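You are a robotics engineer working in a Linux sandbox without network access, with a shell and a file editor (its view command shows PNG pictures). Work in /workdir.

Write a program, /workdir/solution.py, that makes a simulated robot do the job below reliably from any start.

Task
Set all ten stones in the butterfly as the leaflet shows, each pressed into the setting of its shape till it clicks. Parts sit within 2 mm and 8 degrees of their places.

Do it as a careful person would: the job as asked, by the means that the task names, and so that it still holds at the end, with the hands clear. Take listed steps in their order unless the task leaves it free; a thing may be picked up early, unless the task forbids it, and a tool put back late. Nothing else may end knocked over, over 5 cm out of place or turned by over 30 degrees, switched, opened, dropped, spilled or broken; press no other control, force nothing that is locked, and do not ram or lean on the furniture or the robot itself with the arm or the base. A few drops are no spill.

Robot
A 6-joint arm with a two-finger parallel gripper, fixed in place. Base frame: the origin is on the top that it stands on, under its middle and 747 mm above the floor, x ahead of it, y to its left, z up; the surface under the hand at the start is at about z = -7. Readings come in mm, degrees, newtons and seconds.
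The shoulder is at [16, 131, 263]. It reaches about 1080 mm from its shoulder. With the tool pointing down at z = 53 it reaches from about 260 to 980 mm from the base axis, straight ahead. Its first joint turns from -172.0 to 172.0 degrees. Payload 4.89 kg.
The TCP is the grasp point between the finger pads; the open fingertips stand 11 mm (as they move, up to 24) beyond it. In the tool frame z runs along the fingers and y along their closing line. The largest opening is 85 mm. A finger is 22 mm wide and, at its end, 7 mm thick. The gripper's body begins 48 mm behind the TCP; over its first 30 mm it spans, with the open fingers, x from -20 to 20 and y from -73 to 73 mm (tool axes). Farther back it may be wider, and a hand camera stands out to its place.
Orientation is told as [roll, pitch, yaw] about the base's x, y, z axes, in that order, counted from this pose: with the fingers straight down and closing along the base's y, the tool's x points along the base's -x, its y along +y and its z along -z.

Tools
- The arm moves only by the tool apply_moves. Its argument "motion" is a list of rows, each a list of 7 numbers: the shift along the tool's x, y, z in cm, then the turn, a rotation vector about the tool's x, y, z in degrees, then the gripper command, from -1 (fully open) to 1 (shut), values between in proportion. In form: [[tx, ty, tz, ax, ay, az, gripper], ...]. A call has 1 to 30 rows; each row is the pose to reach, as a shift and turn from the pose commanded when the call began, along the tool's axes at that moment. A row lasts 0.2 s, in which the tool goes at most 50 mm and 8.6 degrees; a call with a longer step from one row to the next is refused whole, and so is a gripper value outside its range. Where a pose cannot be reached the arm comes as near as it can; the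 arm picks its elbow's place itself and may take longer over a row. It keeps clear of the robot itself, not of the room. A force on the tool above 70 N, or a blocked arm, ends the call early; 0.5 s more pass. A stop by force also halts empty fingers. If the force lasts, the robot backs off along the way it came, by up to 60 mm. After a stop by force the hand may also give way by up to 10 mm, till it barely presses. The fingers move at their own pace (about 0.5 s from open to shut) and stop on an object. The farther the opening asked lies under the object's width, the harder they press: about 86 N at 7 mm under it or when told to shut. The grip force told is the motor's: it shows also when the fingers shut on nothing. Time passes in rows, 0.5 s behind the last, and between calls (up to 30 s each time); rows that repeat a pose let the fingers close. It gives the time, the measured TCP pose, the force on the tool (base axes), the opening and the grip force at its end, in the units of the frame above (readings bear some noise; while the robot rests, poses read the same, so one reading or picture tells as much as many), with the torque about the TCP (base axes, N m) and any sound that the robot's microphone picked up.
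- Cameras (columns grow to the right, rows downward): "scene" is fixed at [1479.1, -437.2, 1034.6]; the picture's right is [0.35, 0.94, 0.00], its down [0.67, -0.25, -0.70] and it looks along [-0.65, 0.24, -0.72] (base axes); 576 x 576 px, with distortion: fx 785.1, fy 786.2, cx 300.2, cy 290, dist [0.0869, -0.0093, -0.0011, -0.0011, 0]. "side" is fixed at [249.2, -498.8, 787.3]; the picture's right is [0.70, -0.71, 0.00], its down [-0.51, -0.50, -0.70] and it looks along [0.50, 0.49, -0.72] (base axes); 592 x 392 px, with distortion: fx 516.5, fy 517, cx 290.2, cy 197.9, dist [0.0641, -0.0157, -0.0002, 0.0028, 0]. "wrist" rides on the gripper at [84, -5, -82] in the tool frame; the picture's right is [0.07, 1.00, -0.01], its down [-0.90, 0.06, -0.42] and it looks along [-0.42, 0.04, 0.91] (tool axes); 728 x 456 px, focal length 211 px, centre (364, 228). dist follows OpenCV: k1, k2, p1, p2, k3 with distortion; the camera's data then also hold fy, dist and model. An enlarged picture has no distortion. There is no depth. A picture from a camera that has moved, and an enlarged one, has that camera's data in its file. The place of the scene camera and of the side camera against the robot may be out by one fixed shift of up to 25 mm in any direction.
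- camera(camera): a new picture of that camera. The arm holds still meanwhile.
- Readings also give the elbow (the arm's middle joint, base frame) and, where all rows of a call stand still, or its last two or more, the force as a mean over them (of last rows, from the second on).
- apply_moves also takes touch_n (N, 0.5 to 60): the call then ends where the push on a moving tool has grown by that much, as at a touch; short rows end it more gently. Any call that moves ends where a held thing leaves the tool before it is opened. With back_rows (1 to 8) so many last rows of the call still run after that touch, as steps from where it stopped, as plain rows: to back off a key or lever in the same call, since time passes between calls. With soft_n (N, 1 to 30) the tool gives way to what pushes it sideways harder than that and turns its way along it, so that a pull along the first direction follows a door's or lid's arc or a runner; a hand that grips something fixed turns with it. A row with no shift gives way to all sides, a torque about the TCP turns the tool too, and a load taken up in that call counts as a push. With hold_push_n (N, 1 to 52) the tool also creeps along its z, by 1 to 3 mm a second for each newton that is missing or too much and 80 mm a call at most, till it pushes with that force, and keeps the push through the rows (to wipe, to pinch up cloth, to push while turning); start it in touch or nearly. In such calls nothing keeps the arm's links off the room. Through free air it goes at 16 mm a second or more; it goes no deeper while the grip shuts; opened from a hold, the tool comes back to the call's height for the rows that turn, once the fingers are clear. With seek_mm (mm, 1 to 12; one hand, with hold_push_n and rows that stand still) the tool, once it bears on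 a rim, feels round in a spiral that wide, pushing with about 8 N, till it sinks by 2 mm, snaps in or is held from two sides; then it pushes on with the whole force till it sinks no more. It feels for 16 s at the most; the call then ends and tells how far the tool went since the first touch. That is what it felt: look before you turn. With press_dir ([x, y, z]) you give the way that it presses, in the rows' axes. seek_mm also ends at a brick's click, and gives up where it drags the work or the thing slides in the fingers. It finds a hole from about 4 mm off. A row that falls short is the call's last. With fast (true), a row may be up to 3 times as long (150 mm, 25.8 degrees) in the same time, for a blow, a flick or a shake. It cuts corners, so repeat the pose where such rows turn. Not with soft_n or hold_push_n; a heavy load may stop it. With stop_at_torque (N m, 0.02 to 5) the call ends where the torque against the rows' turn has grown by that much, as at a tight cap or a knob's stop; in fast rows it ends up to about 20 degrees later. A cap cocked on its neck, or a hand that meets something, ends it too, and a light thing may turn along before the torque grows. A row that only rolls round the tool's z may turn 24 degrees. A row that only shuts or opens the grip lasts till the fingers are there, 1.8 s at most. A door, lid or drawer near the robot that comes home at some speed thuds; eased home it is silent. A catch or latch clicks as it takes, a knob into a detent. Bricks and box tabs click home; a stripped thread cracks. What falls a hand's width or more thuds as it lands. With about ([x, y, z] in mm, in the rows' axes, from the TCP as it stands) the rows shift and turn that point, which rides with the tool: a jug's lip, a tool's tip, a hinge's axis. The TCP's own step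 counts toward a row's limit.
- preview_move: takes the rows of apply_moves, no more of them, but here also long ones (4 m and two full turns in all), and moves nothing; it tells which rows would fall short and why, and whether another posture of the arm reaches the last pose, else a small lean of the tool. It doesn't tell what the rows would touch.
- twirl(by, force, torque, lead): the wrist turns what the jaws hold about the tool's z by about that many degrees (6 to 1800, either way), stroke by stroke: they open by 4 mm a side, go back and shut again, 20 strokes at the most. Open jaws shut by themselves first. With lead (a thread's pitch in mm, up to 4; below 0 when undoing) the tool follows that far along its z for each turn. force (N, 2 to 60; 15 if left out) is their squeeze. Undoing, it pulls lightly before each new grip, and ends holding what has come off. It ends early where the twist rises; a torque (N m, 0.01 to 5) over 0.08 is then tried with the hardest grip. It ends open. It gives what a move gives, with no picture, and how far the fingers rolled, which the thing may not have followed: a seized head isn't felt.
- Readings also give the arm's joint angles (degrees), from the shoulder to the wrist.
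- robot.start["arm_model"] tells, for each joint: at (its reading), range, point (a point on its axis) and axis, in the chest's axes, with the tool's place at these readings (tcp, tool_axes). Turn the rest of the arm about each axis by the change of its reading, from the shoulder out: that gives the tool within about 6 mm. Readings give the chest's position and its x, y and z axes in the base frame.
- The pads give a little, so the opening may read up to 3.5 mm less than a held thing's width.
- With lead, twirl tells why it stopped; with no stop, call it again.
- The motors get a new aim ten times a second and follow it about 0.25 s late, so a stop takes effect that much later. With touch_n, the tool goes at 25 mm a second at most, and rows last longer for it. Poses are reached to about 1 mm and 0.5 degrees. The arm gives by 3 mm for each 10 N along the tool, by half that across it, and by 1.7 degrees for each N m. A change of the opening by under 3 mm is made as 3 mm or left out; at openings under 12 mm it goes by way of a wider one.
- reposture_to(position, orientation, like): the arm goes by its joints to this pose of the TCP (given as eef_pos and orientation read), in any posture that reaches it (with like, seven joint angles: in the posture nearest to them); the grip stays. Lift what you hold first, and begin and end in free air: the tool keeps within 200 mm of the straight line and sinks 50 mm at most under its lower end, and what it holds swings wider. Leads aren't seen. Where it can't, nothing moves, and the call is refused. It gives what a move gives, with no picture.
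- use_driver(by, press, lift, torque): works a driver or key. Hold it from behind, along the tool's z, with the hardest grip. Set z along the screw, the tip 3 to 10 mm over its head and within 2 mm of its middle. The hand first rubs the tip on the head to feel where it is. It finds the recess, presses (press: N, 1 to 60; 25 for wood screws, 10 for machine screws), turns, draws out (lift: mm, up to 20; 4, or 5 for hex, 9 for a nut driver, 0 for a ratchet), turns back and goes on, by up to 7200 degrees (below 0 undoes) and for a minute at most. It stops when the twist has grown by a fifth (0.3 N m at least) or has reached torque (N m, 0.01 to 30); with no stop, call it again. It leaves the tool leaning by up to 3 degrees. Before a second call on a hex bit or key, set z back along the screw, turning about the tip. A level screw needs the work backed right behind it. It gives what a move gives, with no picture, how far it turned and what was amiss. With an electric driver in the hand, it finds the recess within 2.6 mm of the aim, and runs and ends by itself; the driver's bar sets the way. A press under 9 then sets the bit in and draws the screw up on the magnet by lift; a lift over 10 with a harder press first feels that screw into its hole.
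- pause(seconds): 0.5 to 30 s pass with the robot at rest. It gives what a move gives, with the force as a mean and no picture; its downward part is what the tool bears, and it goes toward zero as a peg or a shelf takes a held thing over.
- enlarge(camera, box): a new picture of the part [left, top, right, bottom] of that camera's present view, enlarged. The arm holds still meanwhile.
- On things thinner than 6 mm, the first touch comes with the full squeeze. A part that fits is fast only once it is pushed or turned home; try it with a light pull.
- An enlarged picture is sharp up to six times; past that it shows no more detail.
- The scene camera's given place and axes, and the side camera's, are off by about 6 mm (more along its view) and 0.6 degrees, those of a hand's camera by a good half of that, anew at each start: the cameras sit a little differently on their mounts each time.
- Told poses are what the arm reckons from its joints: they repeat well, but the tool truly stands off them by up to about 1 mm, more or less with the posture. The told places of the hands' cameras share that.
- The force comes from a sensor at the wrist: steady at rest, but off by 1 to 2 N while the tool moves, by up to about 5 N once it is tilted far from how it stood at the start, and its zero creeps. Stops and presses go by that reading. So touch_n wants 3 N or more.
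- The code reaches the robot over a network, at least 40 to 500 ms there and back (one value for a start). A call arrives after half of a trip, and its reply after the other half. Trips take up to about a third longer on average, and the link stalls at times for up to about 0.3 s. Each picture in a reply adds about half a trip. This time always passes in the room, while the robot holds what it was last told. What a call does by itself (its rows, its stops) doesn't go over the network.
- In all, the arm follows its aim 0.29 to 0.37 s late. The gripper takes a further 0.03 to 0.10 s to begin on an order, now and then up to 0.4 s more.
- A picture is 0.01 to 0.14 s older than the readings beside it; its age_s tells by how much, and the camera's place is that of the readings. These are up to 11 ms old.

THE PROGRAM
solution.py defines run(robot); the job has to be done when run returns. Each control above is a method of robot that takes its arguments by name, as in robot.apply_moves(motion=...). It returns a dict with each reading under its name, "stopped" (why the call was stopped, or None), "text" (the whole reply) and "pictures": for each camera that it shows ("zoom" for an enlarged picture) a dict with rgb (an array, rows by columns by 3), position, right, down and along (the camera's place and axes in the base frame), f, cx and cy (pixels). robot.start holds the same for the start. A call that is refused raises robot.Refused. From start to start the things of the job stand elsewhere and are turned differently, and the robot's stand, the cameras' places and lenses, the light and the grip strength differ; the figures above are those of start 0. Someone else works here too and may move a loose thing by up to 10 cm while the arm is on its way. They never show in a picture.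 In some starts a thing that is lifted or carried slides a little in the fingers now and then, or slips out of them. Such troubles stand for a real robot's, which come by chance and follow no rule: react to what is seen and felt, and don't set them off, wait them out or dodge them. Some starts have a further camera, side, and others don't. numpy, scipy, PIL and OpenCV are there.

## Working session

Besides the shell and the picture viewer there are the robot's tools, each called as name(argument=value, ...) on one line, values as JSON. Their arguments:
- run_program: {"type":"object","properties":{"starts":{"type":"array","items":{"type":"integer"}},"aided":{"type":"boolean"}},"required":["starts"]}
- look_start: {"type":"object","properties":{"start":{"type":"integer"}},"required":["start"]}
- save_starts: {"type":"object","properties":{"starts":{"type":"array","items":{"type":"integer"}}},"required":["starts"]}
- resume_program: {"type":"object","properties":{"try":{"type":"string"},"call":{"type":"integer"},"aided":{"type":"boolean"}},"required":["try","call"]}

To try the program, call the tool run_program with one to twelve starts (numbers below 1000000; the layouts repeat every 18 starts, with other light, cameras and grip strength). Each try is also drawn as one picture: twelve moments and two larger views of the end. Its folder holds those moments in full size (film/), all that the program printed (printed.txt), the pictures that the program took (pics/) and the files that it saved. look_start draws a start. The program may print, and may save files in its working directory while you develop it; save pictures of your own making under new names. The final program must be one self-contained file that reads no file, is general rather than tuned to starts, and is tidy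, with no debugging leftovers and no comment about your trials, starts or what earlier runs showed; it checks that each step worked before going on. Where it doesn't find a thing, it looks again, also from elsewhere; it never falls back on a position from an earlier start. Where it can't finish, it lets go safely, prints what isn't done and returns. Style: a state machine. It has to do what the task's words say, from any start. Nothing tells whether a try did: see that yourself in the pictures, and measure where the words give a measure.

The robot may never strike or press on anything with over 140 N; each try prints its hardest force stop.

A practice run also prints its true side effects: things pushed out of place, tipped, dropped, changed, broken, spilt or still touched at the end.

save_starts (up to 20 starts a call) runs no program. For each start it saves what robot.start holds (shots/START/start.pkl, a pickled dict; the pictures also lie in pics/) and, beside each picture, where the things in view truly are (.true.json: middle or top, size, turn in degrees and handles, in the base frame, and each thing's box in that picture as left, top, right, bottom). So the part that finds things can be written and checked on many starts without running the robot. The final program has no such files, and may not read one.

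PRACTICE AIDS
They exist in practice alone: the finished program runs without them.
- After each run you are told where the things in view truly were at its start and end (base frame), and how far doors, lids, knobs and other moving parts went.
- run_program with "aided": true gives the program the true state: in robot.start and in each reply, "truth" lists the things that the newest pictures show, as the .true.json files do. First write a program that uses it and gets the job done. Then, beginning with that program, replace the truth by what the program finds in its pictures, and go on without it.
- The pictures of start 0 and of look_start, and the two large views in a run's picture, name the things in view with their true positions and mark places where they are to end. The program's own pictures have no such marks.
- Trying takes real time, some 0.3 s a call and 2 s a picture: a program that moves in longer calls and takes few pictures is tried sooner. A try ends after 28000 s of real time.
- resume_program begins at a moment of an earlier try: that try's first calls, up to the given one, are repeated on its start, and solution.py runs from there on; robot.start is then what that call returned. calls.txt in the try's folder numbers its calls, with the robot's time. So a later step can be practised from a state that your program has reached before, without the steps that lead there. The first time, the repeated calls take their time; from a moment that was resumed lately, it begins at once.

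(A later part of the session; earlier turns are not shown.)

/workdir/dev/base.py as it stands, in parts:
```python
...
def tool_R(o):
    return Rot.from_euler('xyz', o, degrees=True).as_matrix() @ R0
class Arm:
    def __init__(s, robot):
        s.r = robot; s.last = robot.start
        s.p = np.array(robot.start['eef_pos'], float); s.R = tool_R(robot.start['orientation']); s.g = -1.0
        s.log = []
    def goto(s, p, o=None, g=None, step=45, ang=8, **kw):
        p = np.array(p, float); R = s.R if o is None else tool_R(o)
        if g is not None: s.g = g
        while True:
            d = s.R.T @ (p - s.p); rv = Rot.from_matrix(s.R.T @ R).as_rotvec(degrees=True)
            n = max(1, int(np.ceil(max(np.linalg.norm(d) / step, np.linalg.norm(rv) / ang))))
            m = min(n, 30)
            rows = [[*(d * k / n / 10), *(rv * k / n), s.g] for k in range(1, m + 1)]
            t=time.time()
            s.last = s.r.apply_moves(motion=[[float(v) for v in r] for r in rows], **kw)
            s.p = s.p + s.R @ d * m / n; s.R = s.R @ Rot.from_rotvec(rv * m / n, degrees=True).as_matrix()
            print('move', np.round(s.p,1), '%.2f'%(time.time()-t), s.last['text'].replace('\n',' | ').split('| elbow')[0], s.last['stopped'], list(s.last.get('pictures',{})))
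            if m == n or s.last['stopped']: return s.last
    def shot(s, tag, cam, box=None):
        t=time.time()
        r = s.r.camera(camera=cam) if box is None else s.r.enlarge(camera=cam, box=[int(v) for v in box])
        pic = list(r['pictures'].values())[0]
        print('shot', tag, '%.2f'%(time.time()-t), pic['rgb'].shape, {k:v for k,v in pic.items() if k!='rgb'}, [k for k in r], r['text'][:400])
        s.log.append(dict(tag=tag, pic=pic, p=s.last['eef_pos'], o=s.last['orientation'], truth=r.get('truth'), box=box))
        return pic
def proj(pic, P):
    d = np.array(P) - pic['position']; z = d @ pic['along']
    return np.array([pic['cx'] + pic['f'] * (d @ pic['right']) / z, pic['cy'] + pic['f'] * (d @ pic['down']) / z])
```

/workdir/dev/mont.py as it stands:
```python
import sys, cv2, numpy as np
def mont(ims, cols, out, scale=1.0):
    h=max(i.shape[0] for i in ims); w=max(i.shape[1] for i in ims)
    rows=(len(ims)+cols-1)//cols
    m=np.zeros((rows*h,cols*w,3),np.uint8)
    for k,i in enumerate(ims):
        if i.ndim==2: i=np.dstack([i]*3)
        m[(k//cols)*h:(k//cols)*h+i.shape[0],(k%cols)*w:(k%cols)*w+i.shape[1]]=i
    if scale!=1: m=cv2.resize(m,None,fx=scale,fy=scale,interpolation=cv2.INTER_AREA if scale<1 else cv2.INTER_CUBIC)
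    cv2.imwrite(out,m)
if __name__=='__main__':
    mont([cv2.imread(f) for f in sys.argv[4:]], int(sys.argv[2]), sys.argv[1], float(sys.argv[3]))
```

View /workdir/dev/m1.png

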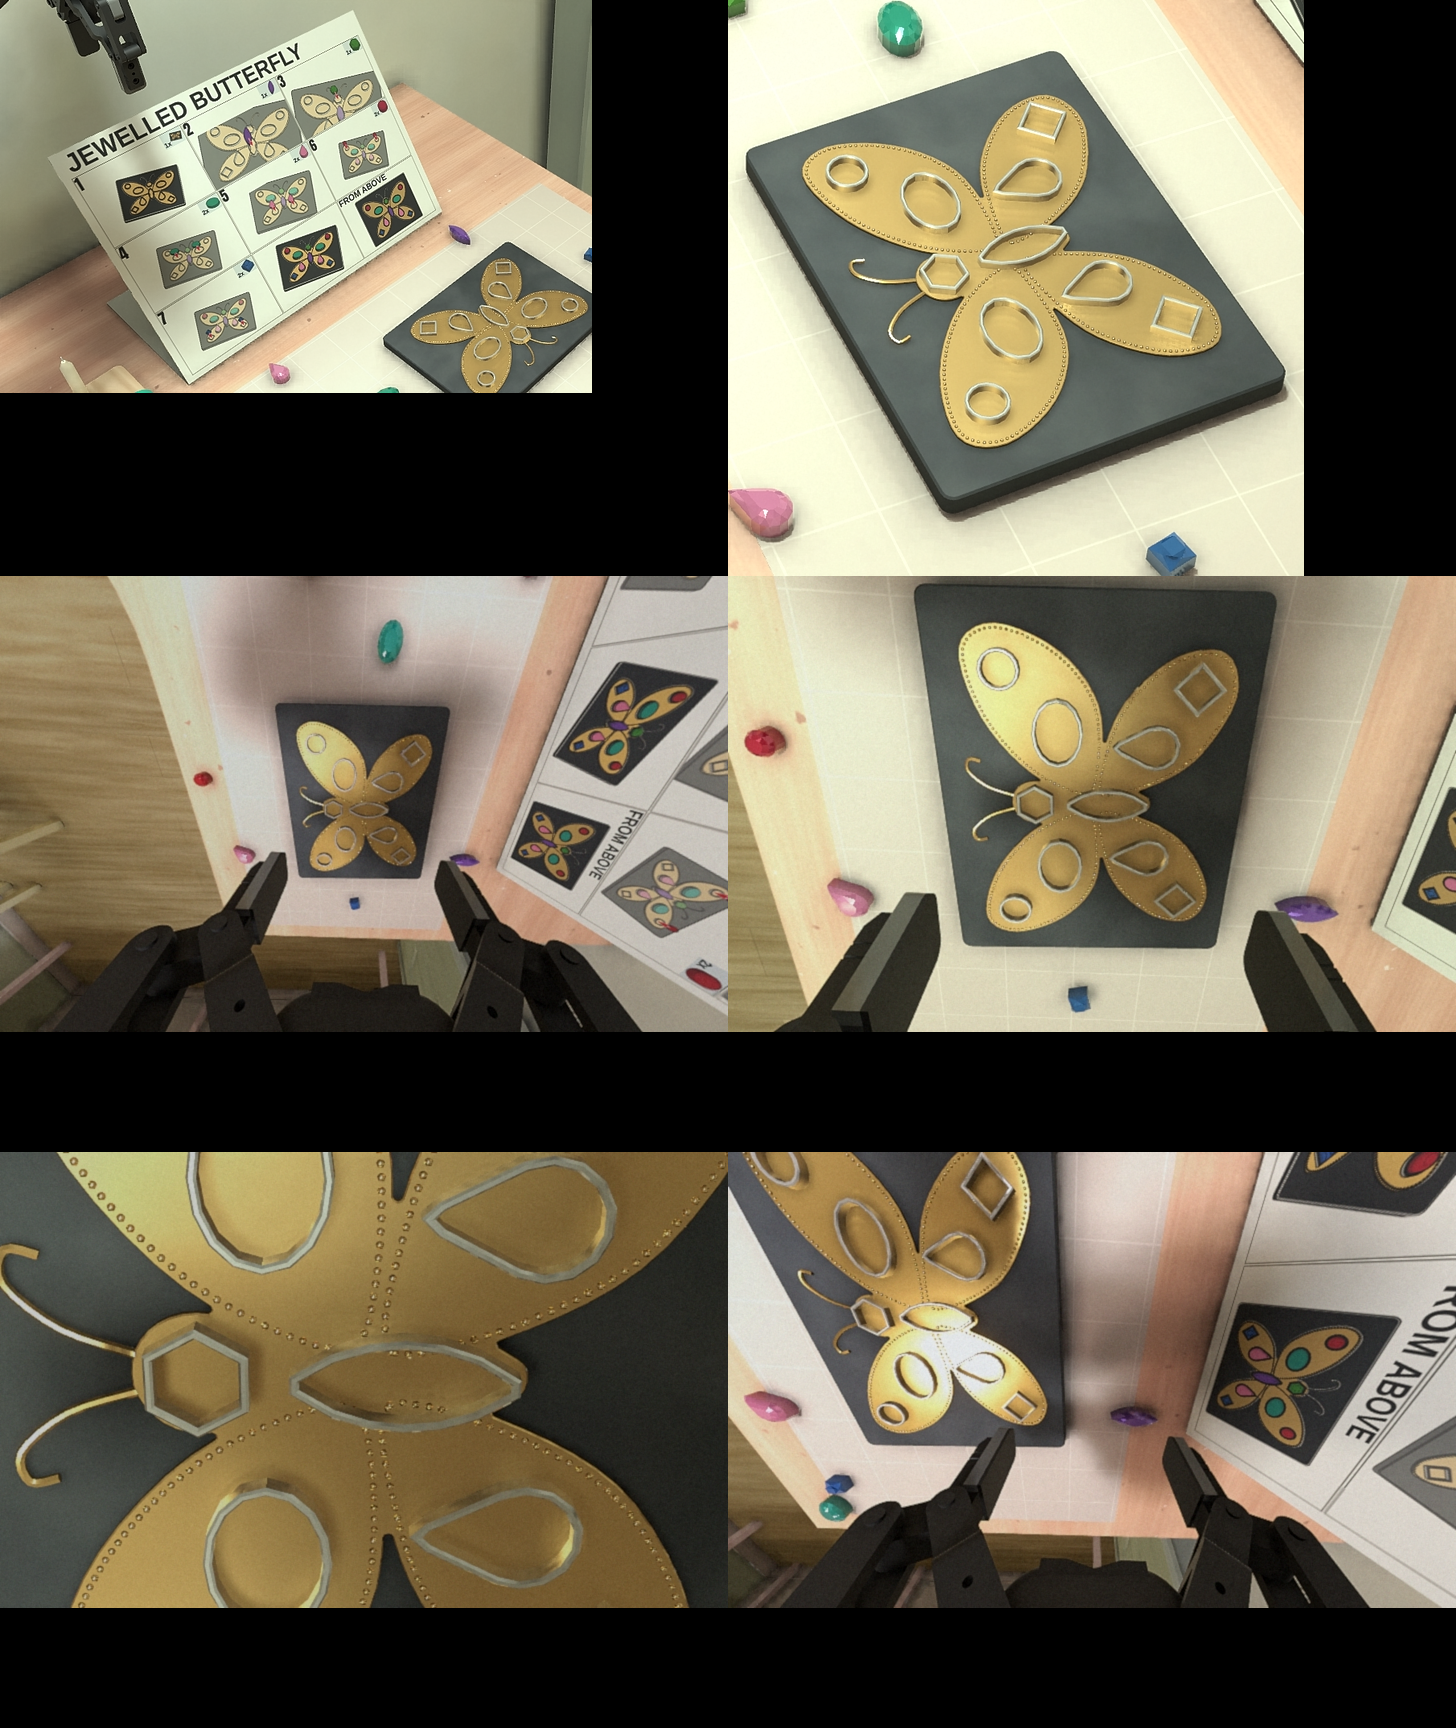

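View /workdir/dev/m2.png

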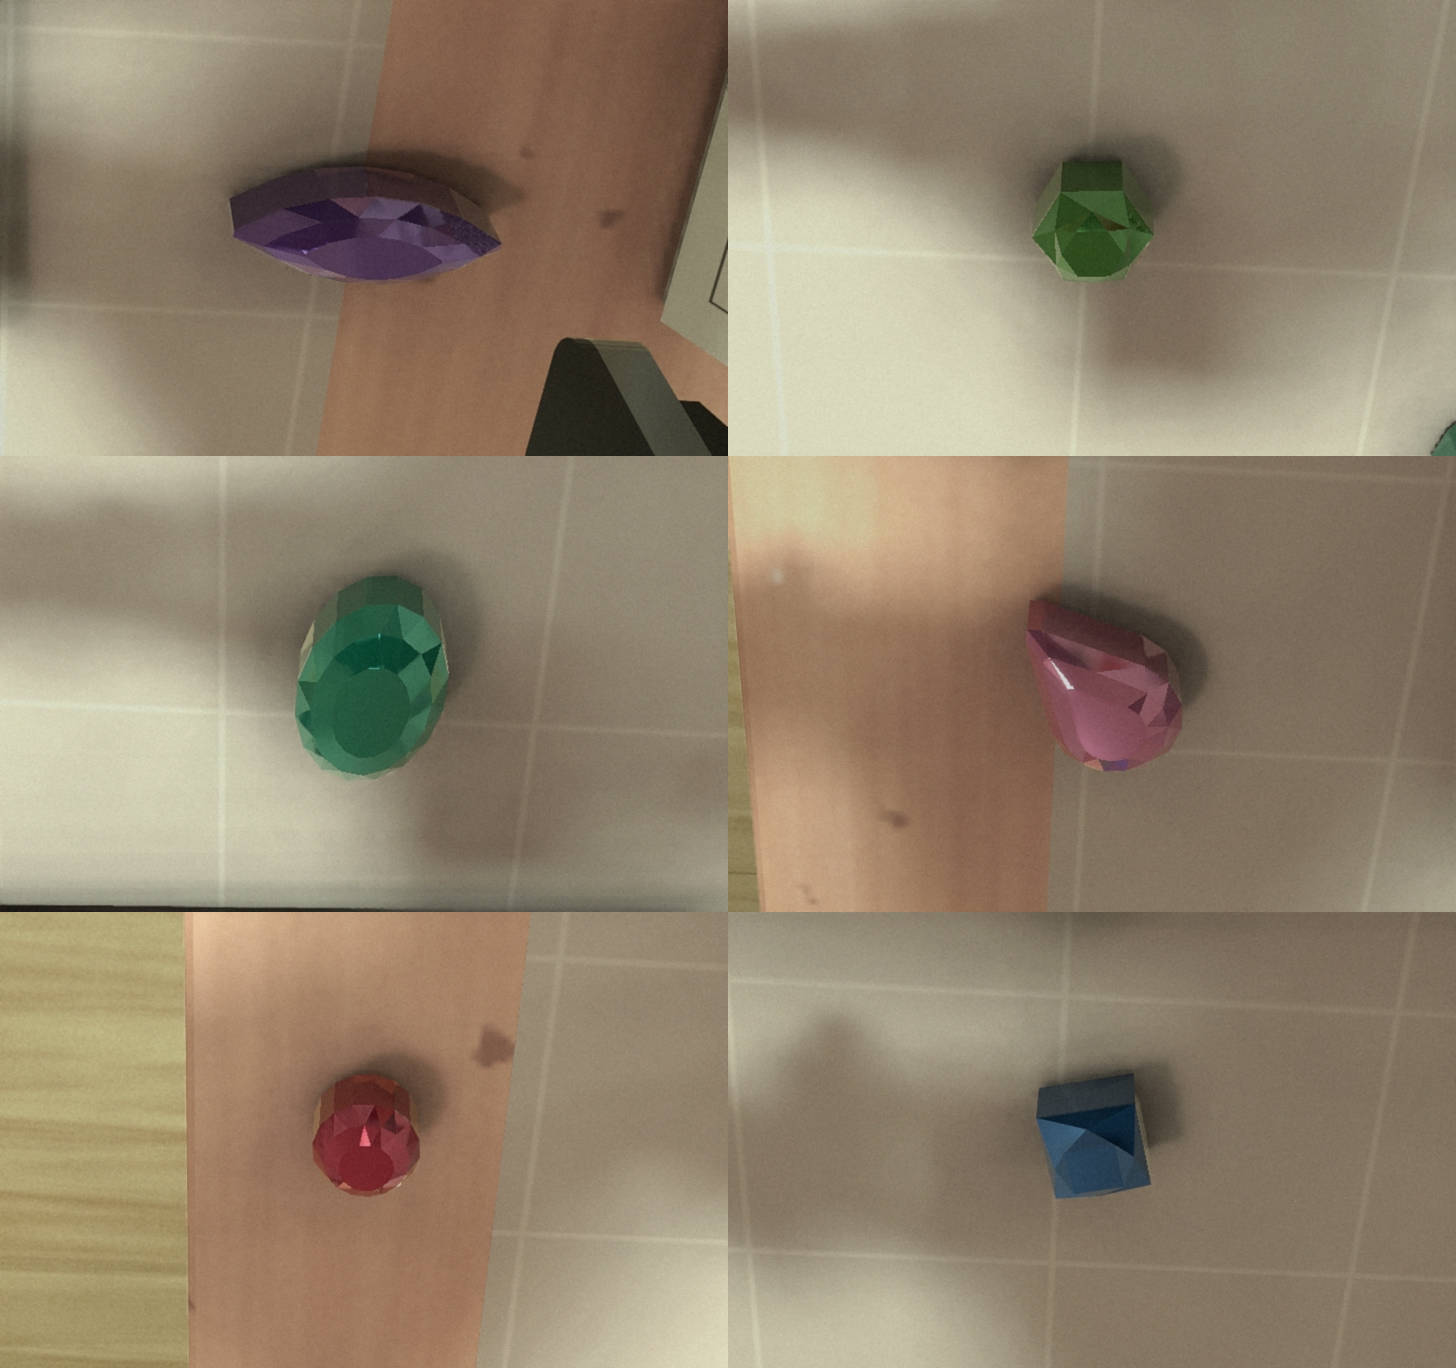

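save_starts(starts=[18,36,54,72,19,37,20,21,22,23,24,25,26,27,28,29,30,31,32,33])

```text
shots/18: start.pkl, pics/000_scene.true.json, pics/000_wrist.true.json, pics/000_side.true.json
shots/36: start.pkl, pics/000_scene.true.json, pics/000_wrist.true.json, pics/000_side.true.json
shots/54: start.pkl, pics/000_scene.true.json, pics/000_wrist.true.json, pics/000_side.true.json
start 72: the simulator could not run this start; take another
shots/19: start.pkl, pics/000_scene.true.json, pics/000_wrist.true.json, pics/000_side.true.json
shots/37: start.pkl, pics/000_scene.true.json, pics/000_wrist.true.json, pics/000_side.true.json
shots/20: start.pkl, pics/000_scene.true.json, pics/000_wrist.true.json, pics/000_side.true.json
shots/21: start.pkl, pics/000_scene.true.json, pics/000_wrist.true.json, pics/000_side.true.json
shots/22: start.pkl, pics/000_scene.true.json, pics/000_wrist.true.json, pics/000_side.true.json
shots/23: start.pkl, pics/000_scene.true.json, pics/000_wrist.true.json, pics/000_side.true.json
shots/24: start.pkl, pics/000_scene.true.json, pics/000_wrist.true.json, pics/000_side.true.json
shots/25: start.pkl, pics/000_scene.true.json, pics/000_wrist.true.json, pics/000_side.true.json
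shots/26: start.pkl, pics/000_scene.true.json, pics/000_wrist.true.json, pics/000_side.true.json
shots/27: start.pkl, pics/000_scene.true.json, pics/000_wrist.true.json, pics/000_side.true.json
shots/28: start.pkl, pics/000_scene.true.json, pics/000_wrist.true.json, pics/000_side.true.json
shots/29: start.pkl, pics/000_scene.true.json, pics/000_wrist.true.json, pics/000_side.true.json
shots/30: start.pkl, pics/000_scene.true.json, pics/000_wrist.true.json, pics/000_side.true.json
shots/31: start.pkl, pics/000_scene.true.json, pics/000_wrist.true.json, pics/000_side.true.json
shots/32: start.pkl, pics/000_scene.true.json, pics/000_wrist.true.json, pics/000_side.true.json
shots/33: start.pkl, pics/000_scene.true.json, pics/000_wrist.true.json, pics/000_side.true.json
```

save_starts(starts=[34,35,38,39,40,41,42,43,44,45,46,47,48,49,50,51,52,53,55,56])

```text
shots/34: start.pkl, pics/000_scene.true.json, pics/000_wrist.true.json, pics/000_side.true.json
shots/35: start.pkl, pics/000_scene.true.json, pics/000_wrist.true.json, pics/000_side.true.json
shots/38: start.pkl, pics/000_scene.true.json, pics/000_wrist.true.json, pics/000_side.true.json
shots/39: start.pkl, pics/000_scene.true.json, pics/000_wrist.true.json, pics/000_side.true.json
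shots/40: start.pkl, pics/000_scene.true.json, pics/000_wrist.true.json, pics/000_side.true.json
shots/41: start.pkl, pics/000_scene.true.json, pics/000_wrist.true.json, pics/000_side.true.json
shots/42: start.pkl, pics/000_scene.true.json, pics/000_wrist.true.json, pics/000_side.true.json
shots/43: start.pkl, pics/000_scene.true.json, pics/000_wrist.true.json, pics/000_side.true.json
shots/44: start.pkl, pics/000_scene.true.json, pics/000_wrist.true.json, pics/000_side.true.json
shots/45: start.pkl, pics/000_scene.true.json, pics/000_wrist.true.json, pics/000_side.true.json
shots/46: start.pkl, pics/000_scene.true.json, pics/000_wrist.true.json, pics/000_side.true.json
shots/47: start.pkl, pics/000_scene.true.json, pics/000_wrist.true.json, pics/000_side.true.json
shots/48: start.pkl, pics/000_scene.true.json, pics/000_wrist.true.json, pics/000_side.true.json
shots/49: start.pkl, pics/000_scene.true.json, pics/000_wrist.true.json, pics/000_side.true.json
shots/50: start.pkl, pics/000_scene.true.json, pics/000_wrist.true.json, pics/000_side.true.json
shots/51: start.pkl, pics/000_scene.true.json, pics/000_wrist.true.json, pics/000_side.true.json
shots/52: start.pkl, pics/000_scene.true.json, pics/000_wrist.true.json, pics/000_side.true.json
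shots/53: start.pkl, pics/000_scene.true.json, pics/000_wrist.true.json, pics/000_side.true.json
shots/55: start.pkl, pics/000_scene.true.json, pics/000_wrist.true.json, pics/000_side.true.json
shots/56: start.pkl, pics/000_scene.true.json, pics/000_wrist.true.json, pics/000_side.true.json
```

save_starts(starts=[57,58,59,60,61,62,63,64,65,66,67,68,69,70,71,73,74,75,76,77])

```text
shots/57: start.pkl, pics/000_scene.true.json, pics/000_wrist.true.json, pics/000_side.true.json
shots/58: start.pkl, pics/000_scene.true.json, pics/000_wrist.true.json, pics/000_side.true.json
shots/59: start.pkl, pics/000_scene.true.json, pics/000_wrist.true.json, pics/000_side.true.json
shots/60: start.pkl, pics/000_scene.true.json, pics/000_wrist.true.json, pics/000_side.true.json
shots/61: start.pkl, pics/000_scene.true.json, pics/000_wrist.true.json, pics/000_side.true.json
shots/62: start.pkl, pics/000_scene.true.json, pics/000_wrist.true.json, pics/000_side.true.json
shots/63: start.pkl, pics/000_scene.true.json, pics/000_wrist.true.json, pics/000_side.true.json
shots/64: start.pkl, pics/000_scene.true.json, pics/000_wrist.true.json, pics/000_side.true.json
shots/65: start.pkl, pics/000_scene.true.json, pics/000_wrist.true.json, pics/000_side.true.json
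shots/66: start.pkl, pics/000_scene.true.json, pics/000_wrist.true.json, pics/000_side.true.json
shots/67: start.pkl, pics/000_scene.true.json, pics/000_wrist.true.json, pics/000_side.true.json
shots/68: start.pkl, pics/000_scene.true.json, pics/000_wrist.true.json, pics/000_side.true.json
shots/69: start.pkl, pics/000_scene.true.json, pics/000_wrist.true.json, pics/000_side.true.json
shots/70: start.pkl, pics/000_scene.true.json, pics/000_wrist.true.json, pics/000_side.true.json
shots/71: start.pkl, pics/000_scene.true.json, pics/000_wrist.true.json, pics/000_side.true.json
shots/73: start.pkl, pics/000_scene.true.json, pics/000_wrist.true.json, pics/000_side.true.json
shots/74: start.pkl, pics/000_scene.true.json, pics/000_wrist.true.json, pics/000_side.true.json
shots/75: start.pkl, pics/000_scene.true.json, pics/000_wrist.true.json, pics/000_side.true.json
shots/76: start.pkl, pics/000_scene.true.json, pics/000_wrist.true.json, pics/000_side.true.json
shots/77: start.pkl, pics/000_scene.true.json, pics/000_wrist.true.json, pics/000_side.true.json
```

```bash
cd /workdir && cat > dev/shots.py <<'EOF'
import pickle, json, os, numpy as np
def starts(): return sorted(int(s) for s in os.listdir('/workdir/shots') if os.path.exists(f'/workdir/shots/{s}/start.pkl'))
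def load(s):
    d=pickle.load(open(f'/workdir/shots/{s}/start.pkl','rb'))
    seen={}
    for c in d['pictures']:
        for t in json.load(open(f'/workdir/shots/{s}/pics/000_{c}.true.json'))['things']:
            k=(t['name'],tuple(t.get('centre',[0,0,0])))
            seen.setdefault(k,dict(t,cams=[]))['cams'].append(c)
    return d,list(seen.values())
EOF
cd dev; python3 -c "
from shots import *
import cv2
from mont import mont
for s in sorted(starts(), key=lambda s:(s%18,s)):
    d,T=load(s)
    st=[t for t in T if 'stone' in t['name']]
    pl=[t for t in T if 'plaque' in t['name']][0]
    ot=[t for t in T if 'stone' not in t['name'] and 'plaque' not in t['name'] and 'leaflet' not in t['name']]
    P=np.array([t['centre'][:2] for t in st]); D=np.linalg.norm(P[:,None]-P[None],axis=2)+np.eye(len(P))*999
    near=min([(np.linalg.norm(P-np.array(t['centre'][:2]),axis=1).min()-max(t['size'][:2])/2,t['name']) for t in ot] or [(999,'')])
    r=np.linalg.norm(P,axis=1)
    print(s%18,s,len(st),sum('scene' in t['cams'] for t in st),'tilts',[(t['name'],t['tilt']) for t in st if t['tilt']],pl['centre'],pl['size'][0],pl['yaw'],'minD %.0f'%D.min(),'r %.0f-%.0f'%(r.min(),r.max()),'near %.0f %s'%near, d['eef_pos'], d['orientation'][2])
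mont([load(s)[0]['pictures']['scene']['rgb'][:,:,::-1] for s in (0,18,36,1,19,37)],3,'m1.png')
"
```

```text
0 0 10 10 tilts [] [727.0, -20.0, 3.0] 222.0 -177.0 minD 46 r 441-961 near 100 toadstool figure [498.4, 289.1, 327.1] 0.0
0 18 10 10 tilts [] [727.0, -19.0, 3.0] 222.0 -177.0 minD 46 r 441-961 near 99 toadstool figure [529.6, -83.9, 315.2] 0.0
0 36 10 10 tilts [] [727.0, -19.0, 3.0] 222.0 -177.0 minD 46 r 441-961 near 99 toadstool figure [360.9, -324.5, 241.7] 0.0
0 54 10 10 tilts [] [727.0, -19.0, 3.0] 222.0 -177.0 minD 46 r 441-961 near 99 toadstool figure [448.8, -80.5, 303.5] 0.1
1 1 10 10 tilts [] [642.0, 63.0, 6.0] 221.0 10.0 minD 56 r 389-837 near 55 candle cup [591.1, 13.8, 285.7] 0.0
1 19 10 10 tilts [] [642.0, 63.0, 6.0] 221.0 10.0 minD 56 r 389-837 near 55 candle cup [535.8, 228.0, 272.4] 0.0
1 37 10 10 tilts [] [642.0, 64.0, 6.0] 221.0 10.0 minD 55 r 389-837 near 55 candle cup [427.7, -108.9, 254.9] 0.0
1 55 10 10 tilts [] [642.0, 63.0, 6.0] 221.0 10.0 minD 56 r 389-837 near 55 candle cup [413.3, 134.2, 331.6] 0.2
1 73 10 10 tilts [] [642.0, 64.0, 6.0] 221.0 10.0 minD 55 r 389-837 near 55 candle cup [450.9, -8.6, 261.0] 0.1
2 2 10 10 tilts [] [658.0, 191.0, 7.0] 212.0 28.0 minD 44 r 473-934 near 224 clover figure [421.7, 346.2, 290.9] 0.0
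2 20 10 10 tilts [] [658.0, 191.0, 7.0] 212.0 28.0 minD 44 r 473-934 near 147 candle cup [517.1, 138.9, 314.9] 0.0
2 38 10 10 tilts [] [658.0, 191.0, 7.0] 212.0 28.0 minD 44 r 473-934 near 147 candle cup [569.9, -34.5, 272.7] 0.0
2 56 10 10 tilts [] [658.0, 191.0, 7.0] 212.0 28.0 minD 44 r 473-934 near 169 candle cup [462.0, 239.9, 253.6] -0.1
2 74 10 10 tilts [] [658.0, 191.0, 7.0] 212.0 28.0 minD 44 r 473-934 near 147 candle cup [601.9, 64.7, 253.3] 0.0
3 3 10 10 tilts [] [-17.0, 646.0, 1.0] 209.0 -1.0 minD 45 r 426-910 near 98 toadstool figure [-250.7, 469.4, 248.2] 0.0
3 21 10 10 tilts [] [-17.0, 646.0, 1.0] 209.0 -1.0 minD 45 r 426-910 near 98 toadstool figure [-295.9, 475.7, 330.9] 0.1
3 39 10 10 tilts [] [-17.0, 646.0, 1.0] 209.0 -1.0 minD 45 r 426-910 near 98 toadstool figure [-38.0, 443.5, 307.8] 0.3
3 57 10 10 tilts [] [-17.0, 646.0, 1.0] 209.0 -1.0 minD 45 r 426-910 near 999  [410.7, 425.5, 328.9] 0.1
3 75 10 10 tilts [] [-17.0, 646.0, 1.0] 209.0 -1.0 minD 45 r 426-910 near 98 toadstool figure [-206.3, 390.8, 259.2] 0.0
4 4 10 10 tilts [] [666.0, 141.0, 1.0] 236.0 -12.0 minD 56 r 415-925 near 94 lab beaker [561.3, -96.3, 327.7] 0.0
4 22 10 10 tilts [] [666.0, 141.0, 1.0] 236.0 -12.0 minD 56 r 415-925 near 98 pen pot [342.0, 313.8, 281.4] 0.1
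4 40 10 10 tilts [] [666.0, 141.0, 1.0] 236.0 -12.0 minD 56 r 415-925 near 94 lab beaker [530.7, 223.9, 294.1] 0.0
4 58 10 10 tilts [] [666.0, 141.0, 1.0] 236.0 -12.0 minD 56 r 415-925 near 94 lab beaker [512.2, -79.1, 248.2] 0.0
4 76 10 10 tilts [] [666.0, 141.0, 1.0] 236.0 -12.0 minD 56 r 415-925 near 93 lab beaker [454.7, 319.6, 293.9] 0.0
5 5 10 10 tilts [] [689.0, -28.0, 9.0] 218.0 167.0 minD 41 r 465-965 near 44 toadstool figure [433.9, -50.9, 255.9] 0.0
5 23 10 10 tilts [] [689.0, -28.0, 9.0] 218.0 167.0 minD 41 r 465-965 near 44 toadstool figure [503.4, 1.8, 260.1] 0.0
5 41 10 10 tilts [] [689.0, -28.0, 9.0] 218.0 167.0 minD 41 r 465-965 near 44 toadstool figure [496.5, -140.8, 318.2] 0.2
5 59 10 10 tilts [] [689.0, -28.0, 9.0] 218.0 167.0 minD 41 r 465-965 near 44 toadstool figure [536.5, 97.7, 306.3] 0.1
5 77 10 10 tilts [] [689.0, -28.0, 9.0] 218.0 167.0 minD 41 r 465-965 near 44 toadstool figure [532.1, 52.6, 283.4] 0.0
6 6 10 10 tilts [] [670.0, 75.0, 8.0] 238.0 14.0 minD 60 r 413-944 near 74 toadstool figure [584.7, 52.8, 292.1] 0.0
6 24 10 10 tilts [] [670.0, 75.0, 8.0] 238.0 14.0 minD 60 r 413-944 near 73 toadstool figure [526.6, 70.1, 274.2] -0.1
6 42 10 10 tilts [] [670.0, 75.0, 8.0] 238.0 14.0 minD 60 r 413-944 near 73 toadstool figure [533.1, -219.0, 245.3] 0.0
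6 60 10 10 tilts [] [670.0, 75.0, 8.0] 238.0 14.0 minD 60 r 413-944 near 999  [441.1, -366.6, 344.6] 0.0
7 7 10 10 tilts [] [649.0, 143.0, 3.0] 235.0 175.0 minD 65 r 359-876 near 123 resin bottle [631.7, -41.8, 234.2] 0.0
7 25 10 10 tilts [] [650.0, 143.0, 3.0] 235.0 174.0 minD 64 r 359-876 near 57 fish figure [482.5, 400.1, 337.6] 0.0
7 43 10 10 tilts [] [649.0, 143.0, 3.0] 235.0 175.0 minD 65 r 359-876 near 57 toadstool figure [547.0, -99.2, 284.1] -0.1
7 61 10 10 tilts [] [649.0, 143.0, 3.0] 235.0 175.0 minD 65 r 359-876 near 56 fish figure [477.4, 144.5, 327.6] 0.0
8 8 10 10 tilts [] [650.0, 94.0, 4.0] 226.0 8.0 minD 39 r 443-896 near 163 resin bottle [453.9, -289.6, 323.1] 0.0
8 26 10 10 tilts [] [650.0, 94.0, 4.0] 226.0 8.0 minD 39 r 443-896 near 155 toadstool figure [521.7, -59.4, 291.0] -0.1
8 44 10 10 tilts [] [650.0, 94.0, 4.0] 226.0 8.0 minD 39 r 443-896 near 155 toadstool figure [465.5, 93.8, 266.6] -0.1
8 62 10 10 tilts [] [650.0, 94.0, 4.0] 226.0 8.0 minD 39 r 443-896 near 155 toadstool figure [452.2, -108.6, 285.6] 0.0
9 9 10 10 tilts [] [632.0, 137.0, 11.0] 235.0 10.0 minD 42 r 384-939 near 114 resin bottle [463.6, 353.3, 271.2] 0.0
9 27 10 10 tilts [] [632.0, 137.0, 11.0] 235.0 10.0 minD 42 r 384-938 near 115 resin bottle [476.1, -107.2, 340.7] 0.1
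9 45 10 10 tilts [] [632.0, 137.0, 11.0] 235.0 10.0 minD 42 r 384-939 near 114 resin bottle [625.6, -0.4, 298.6] 0.1
9 63 10 10 tilts [] [632.0, 137.0, 11.0] 235.0 10.0 minD 42 r 384-939 near 114 resin bottle [574.9, 164.3, 297.2] 0.0
10 10 10 10 tilts [] [606.0, 108.0, 8.0] 236.0 -20.0 minD 58 r 356-905 near 53 toadstool figure [513.5, -62.5, 270.8] 0.0
10 28 10 10 tilts [] [606.0, 108.0, 8.0] 236.0 -20.0 minD 58 r 356-905 near 53 toadstool figure [594.1, 56.7, 258.0] 0.1
10 46 10 10 tilts [] [606.0, 108.0, 8.0] 236.0 -20.0 minD 58 r 356-905 near 53 toadstool figure [496.2, 84.3, 285.1] 0.0
10 64 10 10 tilts [] [607.0, 108.0, 8.0] 236.0 -20.0 minD 58 r 356-905 near 53 toadstool figure [634.1, -48.4, 304.9] 0.0
11 11 10 10 tilts [] [714.0, -6.0, 7.0] 208.0 -3.0 minD 50 r 514-928 near 109 resin bottle [324.0, -299.1, 278.3] 0.0
11 29 10 10 tilts [] [714.0, -6.0, 7.0] 208.0 -3.0 minD 50 r 514-928 near 109 resin bottle [394.7, -233.4, 303.5] 0.0
11 47 10 10 tilts [] [714.0, -6.0, 7.0] 208.0 -3.0 minD 50 r 514-928 near 109 resin bottle [330.2, -318.2, 238.1] 0.0
11 65 10 10 tilts [] [714.0, -6.0, 7.0] 208.0 -3.0 minD 50 r 514-928 near 109 resin bottle [589.0, 66.6, 243.0] 0.1
12 12 10 10 tilts [] [619.0, 82.0, 8.0] 211.0 16.0 minD 58 r 426-875 near 51 fish figure [533.2, 54.8, 285.3] -0.1
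12 30 10 10 tilts [] [619.0, 82.0, 8.0] 211.0 16.0 minD 58 r 426-875 near 51 fish figure [423.8, 153.2, 313.3] 0.0
12 48 10 10 tilts [] [619.0, 82.0, 8.0] 211.0 16.0 minD 58 r 426-875 near 51 fish figure [462.7, 77.4, 334.2] 0.0
12 66 10 10 tilts [] [619.0, 82.0, 8.0] 211.0 16.0 minD 58 r 426-875 near 78 toadstool figure [404.8, -262.6, 318.1] 0.0
13 13 10 10 tilts [] [698.0, -16.0, 3.0] 215.0 61.0 minD 49 r 431-921 near 49 toadstool figure [404.0, -198.9, 243.7] 0.1
13 31 10 10 tilts [] [698.0, -17.0, 3.0] 215.0 61.0 minD 49 r 431-921 near 48 toadstool figure [432.9, 294.5, 299.0] 0.0
13 49 10 10 tilts [] [698.0, -17.0, 3.0] 215.0 61.0 minD 49 r 431-921 near 65 fish figure [458.1, 326.0, 264.4] 0.0
13 67 10 10 tilts [] [698.0, -16.0, 3.0] 215.0 61.0 minD 49 r 431-921 near 49 toadstool figure [440.8, 232.1, 281.7] 0.0
14 14 10 10 tilts [] [630.0, 127.0, 6.0] 233.0 11.0 minD 44 r 403-881 near 58 toadstool figure [457.3, -67.1, 284.3] 0.3
14 32 10 10 tilts [] [630.0, 127.0, 6.0] 233.0 11.0 minD 44 r 403-881 near 58 toadstool figure [602.6, 96.9, 334.6] -0.1
14 50 10 10 tilts [] [630.0, 127.0, 6.0] 233.0 11.0 minD 44 r 403-881 near 80 fish figure [359.0, 404.8, 269.3] 0.0
14 68 10 10 tilts [] [630.0, 127.0, 6.0] 233.0 11.0 minD 44 r 403-881 near 58 toadstool figure [552.7, -23.1, 307.7] 0.1
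15 15 10 10 tilts [] [584.0, 105.0, 2.0] 217.0 -7.0 minD 71 r 348-932 near 67 toadstool figure [424.1, -137.9, 336.1] 0.0
15 33 10 10 tilts [] [584.0, 105.0, 2.0] 217.0 -7.0 minD 71 r 348-932 near 67 toadstool figure [348.9, 301.2, 309.9] 0.0
15 51 10 10 tilts [] [584.0, 105.0, 2.0] 217.0 -7.0 minD 71 r 348-932 near 102 resin bottle [515.0, -328.9, 314.5] 0.0
15 69 10 10 tilts [] [584.0, 105.0, 2.0] 217.0 -7.0 minD 71 r 348-932 near 67 toadstool figure [465.2, 271.6, 279.9] 0.0
16 16 10 10 tilts [] [531.0, -88.0, 8.0] 222.0 -106.0 minD 36 r 402-941 near 77 fish figure [476.6, 295.1, 250.2] 0.0
16 34 10 10 tilts [] [531.0, -88.0, 8.0] 222.0 -106.0 minD 36 r 402-941 near 49 toadstool figure [471.8, 105.5, 291.9] 0.1
16 52 10 10 tilts [] [531.0, -88.0, 8.0] 222.0 -106.0 minD 36 r 402-941 near 77 fish figure [425.5, 364.5, 323.9] 0.1
16 70 10 10 tilts [] [531.0, -88.0, 8.0] 222.0 -106.0 minD 36 r 402-941 near 49 toadstool figure [588.1, 89.8, 288.9] 0.0
17 17 10 10 tilts [] [660.0, 35.0, 5.0] 231.0 6.0 minD 51 r 431-958 near 74 toadstool figure [552.8, -220.0, 266.7] 0.1
17 35 10 10 tilts [] [660.0, 35.0, 5.0] 231.0 6.0 minD 51 r 431-958 near 74 toadstool figure [448.7, -220.0, 276.4] 0.0
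17 53 10 10 tilts [] [660.0, 35.0, 5.0] 231.0 6.0 minD 51 r 431-958 near 110 fish figure [426.6, 363.0, 319.6] 0.0
17 71 10 10 tilts [] [660.0, 35.0, 5.0] 231.0 6.0 minD 51 r 431-958 near 74 toadstool figure [559.5, -221.8, 293.6] 0.0
```

View /workdir/dev/m1.png

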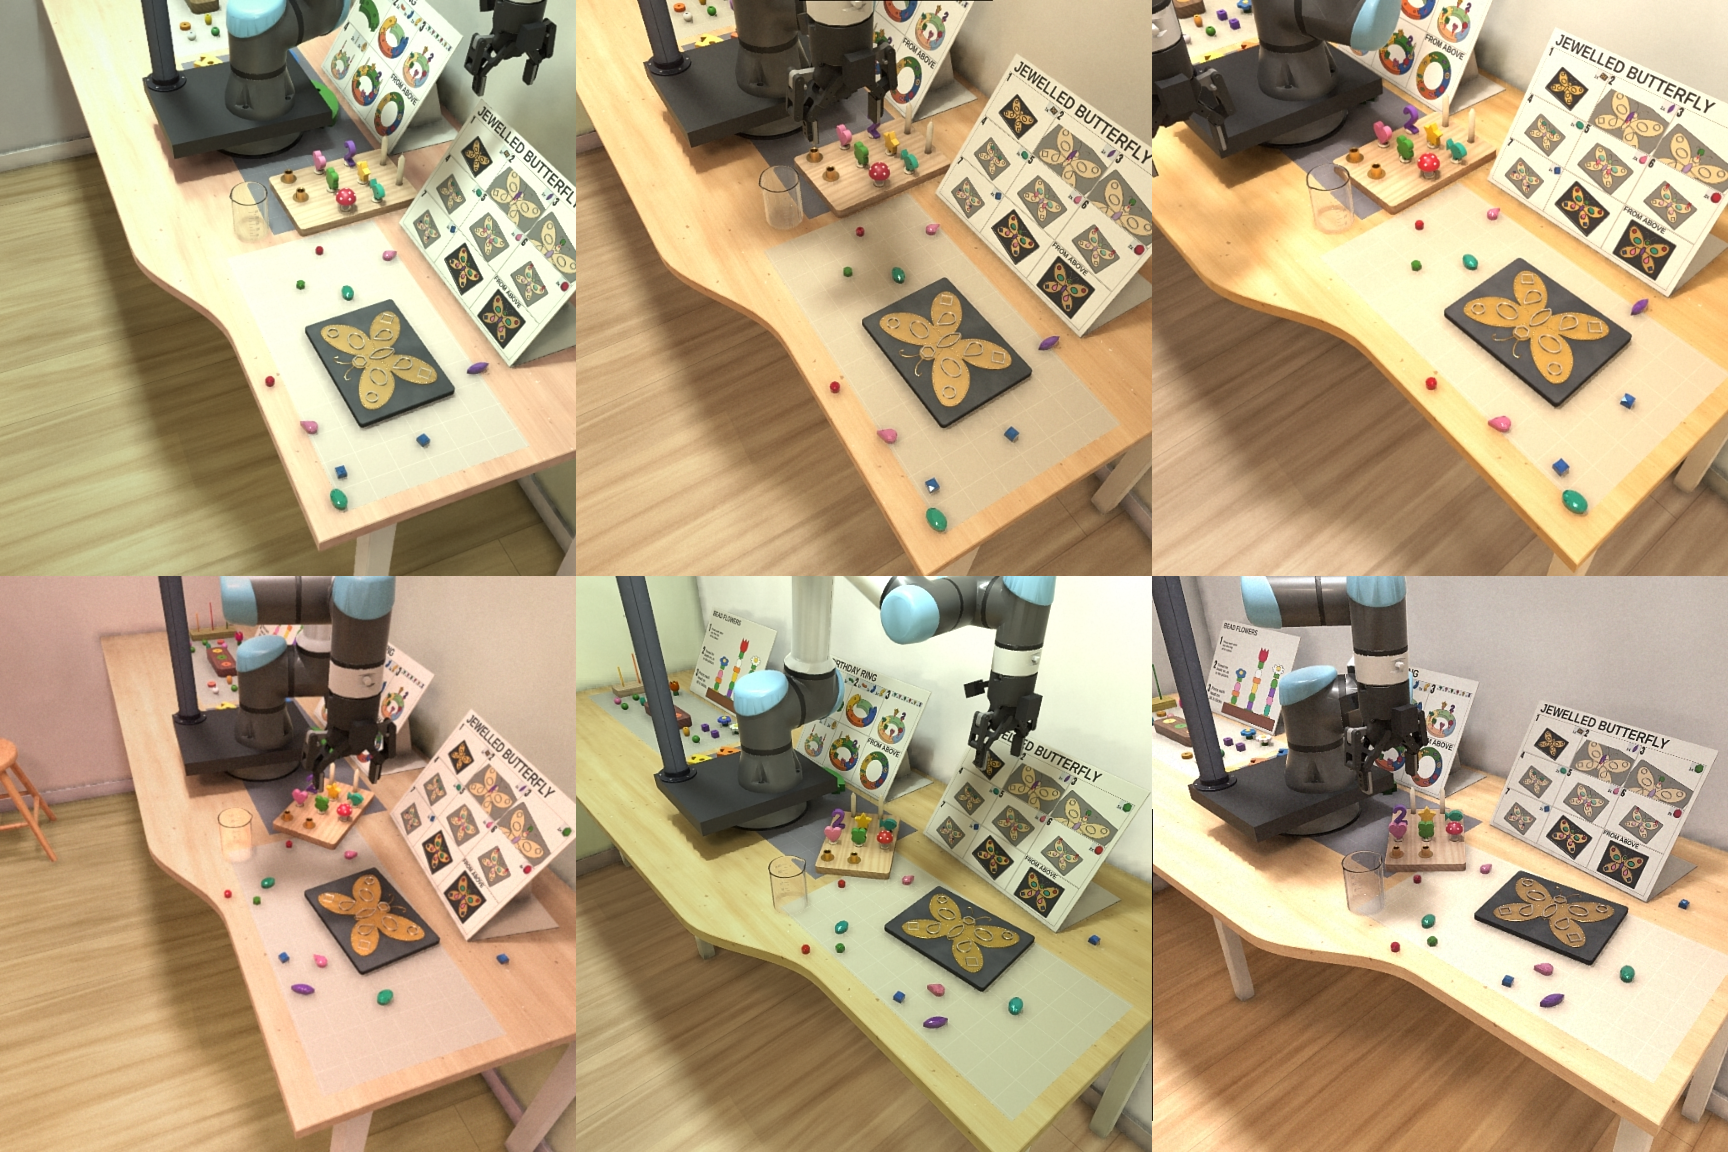

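```bash
cd /workdir && python3 - <<'EOF'
s=open('dev/base.py').read()
s=s.replace("""            print('move', np.round(s.p,1), '%.2f'%(time.time()-t), s.last['text'].replace('\\n',' | ').split('| elbow')[0], s.last['stopped'], list(s.last.get('pictures',{})))
""","""            if s.verbose or s.last['stopped']: s.say('move %s'%np.round(s.p,1))
""")
s=s.replace("""        print('shot', tag, '%.2f'%(time.time()-t), pic['rgb'].shape, {k:v for k,v in pic.items() if k!='rgb'}, [k for k in r], r['text'][:400])
""","")
s=s.replace("s.log = []","s.log = []; s.verbose = False")
s=s.replace("    def shot(","""    def say(s, tag):
        t = s.last['text'].split('\\n')
        print(tag, ' | '.join(l for l in t if not l.startswith(('elbow','chest','joint'))), s.last['stopped'])
    def rest(s, t=0.6):
        s.last = s.r.pause(seconds=t); return s.last
    def zoom(s, tag, pic, P, k, cam='wrist'):
        c = proj(pic, P); H, W = pic['rgb'].shape[:2]; w, h = W/k/2, H/k/2
        c = np.clip(c, [w, h], [W-w, H-h])
        return s.shot(tag, cam, [c[0]-w, c[1]-h, c[0]+w, c[1]+h])
    def shot(""")
open('dev/base.py','w').write(s)
EOF
cat dev/base.py > solution.py; cat >> solution.py <<'EOF'
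def run(robot):
    a = Arm(robot)
    T = robot.start['truth']
    C = np.array(T[0]['centre'])
    a.goto([500, 0, 327])
    for yaw in (0, 60, 120, 160, -60, -120):
        for off, z in ((84, 150), (20, 70)):
            R = tool_R([0,0,yaw])
            a.goto(np.r_[C[:2] - (R @ [off,0,0])[:2], z], [0,0,yaw]) if abs(yaw+60)>1 or z==70 else (a.goto(a.p+[0,0,80],[0,0,50]), a.goto(np.r_[C[:2] - (R @ [off,0,0])[:2], z], [0,0,yaw]))
            a.rest(); a.say('at %s'%np.round(a.p,1))
            p = a.shot('full', 'wrist')
            if z == 150:
                a.zoom('plaque', p, C, 1.7)
                for dx in (-45, 45):
                    for dy in (-30, 30):
                        a.zoom('part', p, C + [dx, dy, 8], 3.6)
            else:
                for dx in (-45, 45):
                    for dy in (-30, 30):
                        a.zoom('part', p, C + [dx, dy, 8], 3)
    a.goto(np.r_[C[:2], 150], [0,0,0])
    for o in ([20,0,0],[-20,0,0],[0,20,0],[0,-20,0]):
        R = tool_R(o)
        a.goto(C - R @ [20,0,110], o); a.rest(); a.say('tilt %s %s'%(np.round(a.p,1), o))
        p = a.shot('full', 'wrist'); a.zoom('plaque', p, C, 1.7)
        for dx in (-45, 45):
            for dy in (-30, 30):
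                a.zoom('part', p, C + [dx, dy, 8], 3.6)
    for yaw in (-20, 70):
      for g in (-1, 0, 0.6, 1):
        a.goto([760,-130,120],[0,0,yaw],g); a.rest(1); a.say('grip %s'%g)
        a.zoom('grip', robot.start['pictures']['scene'], a.p+[0,0,70], 4, 'scene')
        a.zoom('grip', robot.start['pictures']['side'], a.p+[0,0,70], 2.5, 'side')
        p = a.shot('gripw', 'wrist'); a.zoom('gripz', p, a.p-[0,0,15], 3)
    pickle.dump(a.log, open('log.pkl', 'wb'))
EOF
```

```text
(no output)
```

run_program(starts=[0], aided=true)

```text
start 0: the program ran to its end; ended at 101 s after 173 calls; force stops 0; side effects: none; picture: runs/006_start0/film.png
truly, at the start (base frame, mm): butterfly plaque middle [727.0, -20.0, 3.0], turned -177.0 degrees; long stone middle [801.0, 130.0, 0.0], turned -180.0 degrees; hexagon stone middle [515.0, -77.0, 0.0], turned 95.0 degrees; oval stone middle [944.0, -179.0, 0.0], turned -170.0 degrees; oval stone middle [564.0, -5.0, 0.0], turned -10.0 degrees; drop stone middle [811.0, -174.0, 0.0], turned 134.0 degrees; drop stone middle [500.0, 110.0, 0.0], turned 4.0 degrees; round stone middle [441.0, -12.0, 0.0], turned -83.0 degrees; round stone middle [706.0, -203.0, 0.0], turned 107.0 degrees; square stone middle [896.0, -18.0, 0.0], turned 149.0 degrees; square stone middle [903.0, -158.0, 0.0], turned -48.0 degrees; leaflet middle [615.0, 265.0, 119.0], turned 2.0 degrees; candle middle [325.0, 211.0, 42.0], turned 2.0 degrees; fish figure middle [356.0, 146.0, 26.0], turned 2.0 degrees; toadstool figure middle [359.0, 76.0, 29.0], turned 2.0 degrees; candle middle [251.0, 208.0, 42.0], turned 2.0 degrees
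truly, at the end (base frame, mm): butterfly plaque middle [727.0, -20.0, 3.0], turned -177.0 degrees; long stone middle [801.0, 130.0, 0.0], turned -180.0 degrees; hexagon stone middle [515.0, -77.0, 0.0], turned 95.0 degrees; oval stone middle [944.0, -179.0, 0.0], turned -170.0 degrees; oval stone middle [564.0, -5.0, 0.0], turned -10.0 degrees; drop stone middle [811.0, -174.0, 0.0], turned 134.0 degrees; drop stone middle [500.0, 110.0, 0.0], turned 4.0 degrees; round stone middle [441.0, -12.0, 0.0], turned -83.0 degrees; round stone middle [706.0, -203.0, 0.0], turned 107.0 degrees; square stone middle [896.0, -18.0, 0.0], turned 149.0 degrees; square stone middle [903.0, -158.0, 0.0], turned -48.0 degrees; leaflet middle [615.0, 265.0, 119.0], turned 2.0 degrees; lab beaker middle [333.0, -116.0, 41.0], turned 89.0 degrees
04] | ft_torque: [0.01, -0.06, 0.0] | gripper_width: 85.2 | gripper_force: 0.0 None
tilt [783.4 -20.   99.5] [0, 20, 0] clock: 66.8 | eef_pos: [783.2, -19.9, 99.5] | orientation: [0.1, 20.1, 0.2] | wrist_force: [0.2, -0.3, 0.6] | mean force: [0.17, -0.32, 0.59] | ft_torque: [0.07, 0.0, -0.01] | gripper_width: 85.2 | gripper_force: 0.1 None
tilt [708.2 -20.  113.2] [0, -20, 0] clock: 70.7 | eef_pos: [708.7, -19.5, 113.0] | orientation: [-0.1, -19.9, 0.3] | wrist_force: [0.0, -0.9, -0.6] | mean force: [0.18, -0.9, -0.77] | ft_torque: [0.09, -0.05, -0.01] | gripper_width: 85.2 | gripper_force: 0.0 None
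grip -1 clock: 74.6 | eef_pos: [760.1, -129.8, 120.3] | orientation: [0.1, -0.2, -20.1] | wrist_force: [-0.7, -0.9, -0.2] | mean force: [-0.56, -0.64, -0.29] | ft_torque: [0.12, -0.1, -0.01] | gripper_width: 85.2 | gripper_force: 0.0 None
grip 0 clock: 78.8 | eef_pos: [760.1, -129.8, 120.3] | orientation: [0.1, -0.2, -20.1] | wrist_force: [-0.5, -0.6, -0.2] | mean force: [-0.54, -0.67, -0.29] | ft_torque: [0.08, -0.05, -0.01] | gripper_width: 42.4 | gripper_force: 0.0 None
grip 0.6 clock: 82.0 | eef_pos: [760.8, -130.1, 120.4] | orientation: [0.1, -0.2, -20.1] | wrist_force: [-0.4, -0.7, -0.2] | mean force: [-0.64, -0.63, -0.12] | ft_torque: [0.1, -0.05, -0.02] | gripper_width: 17.6 | gripper_force: 0.1 None
grip 1 clock: 85.3 | eef_pos: [760.8, -130.1, 120.4] | orientation: [0.1, -0.2, -20.1] | wrist_force: [-0.6, -0.7, 0.0] | mean force: [-0.7, -0.64, -0.1] | ft_torque: [0.1, -0.08, -0.02] | gripper_width: 0.0 | gripper_force: 61.3 None
grip -1 clock: 90.5 | eef_pos: [760.8, -129.9, 120.1] | orientation: [0.0, -0.1, 69.9] | wrist_force: [-0.2, 0.0, -0.2] | mean force: [-0.29, 0.04, -0.2] | ft_torque: [0.0, -0.01, -0.01] | gripper_width: 84.8 | gripper_force: 0.1 None
grip 0 clock: 93.7 | eef_pos: [760.8, -129.9, 120.1] | orientation: [0.0, -0.1, 69.9] | wrist_force: [-0.3, 0.1, -0.3] | mean force: [-0.31, 0.11, -0.24] | ft_torque: [-0.02, -0.02, 0.0] | gripper_width: 42.8 | gripper_force: 0.2 None
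grip 0.6 clock: 96.9 | eef_pos: [760.8, -129.9, 120.1] | orientation: [0.0, -0.1, 69.9] | wrist_force: [-0.3, 0.1, -0.1] | mean force: [-0.28, 0.15, -0.2] | ft_torque: [0.0, -0.03, -0.01] | gripper_width: 16.8 | gripper_force: 0.0 None
grip 1 clock: 100.1 | eef_pos: [760.8, -129.9, 120.1] | orientation: [0.0, -0.1, 69.9] | wrist_force: [-0.1, 0.0, -0.3] | mean force: [-0.31, 0.16, -0.25] | ft_torque: [0.0, 0.0, -0.01] | gripper_width: 0.0 | gripper_force: 68.2 None
```

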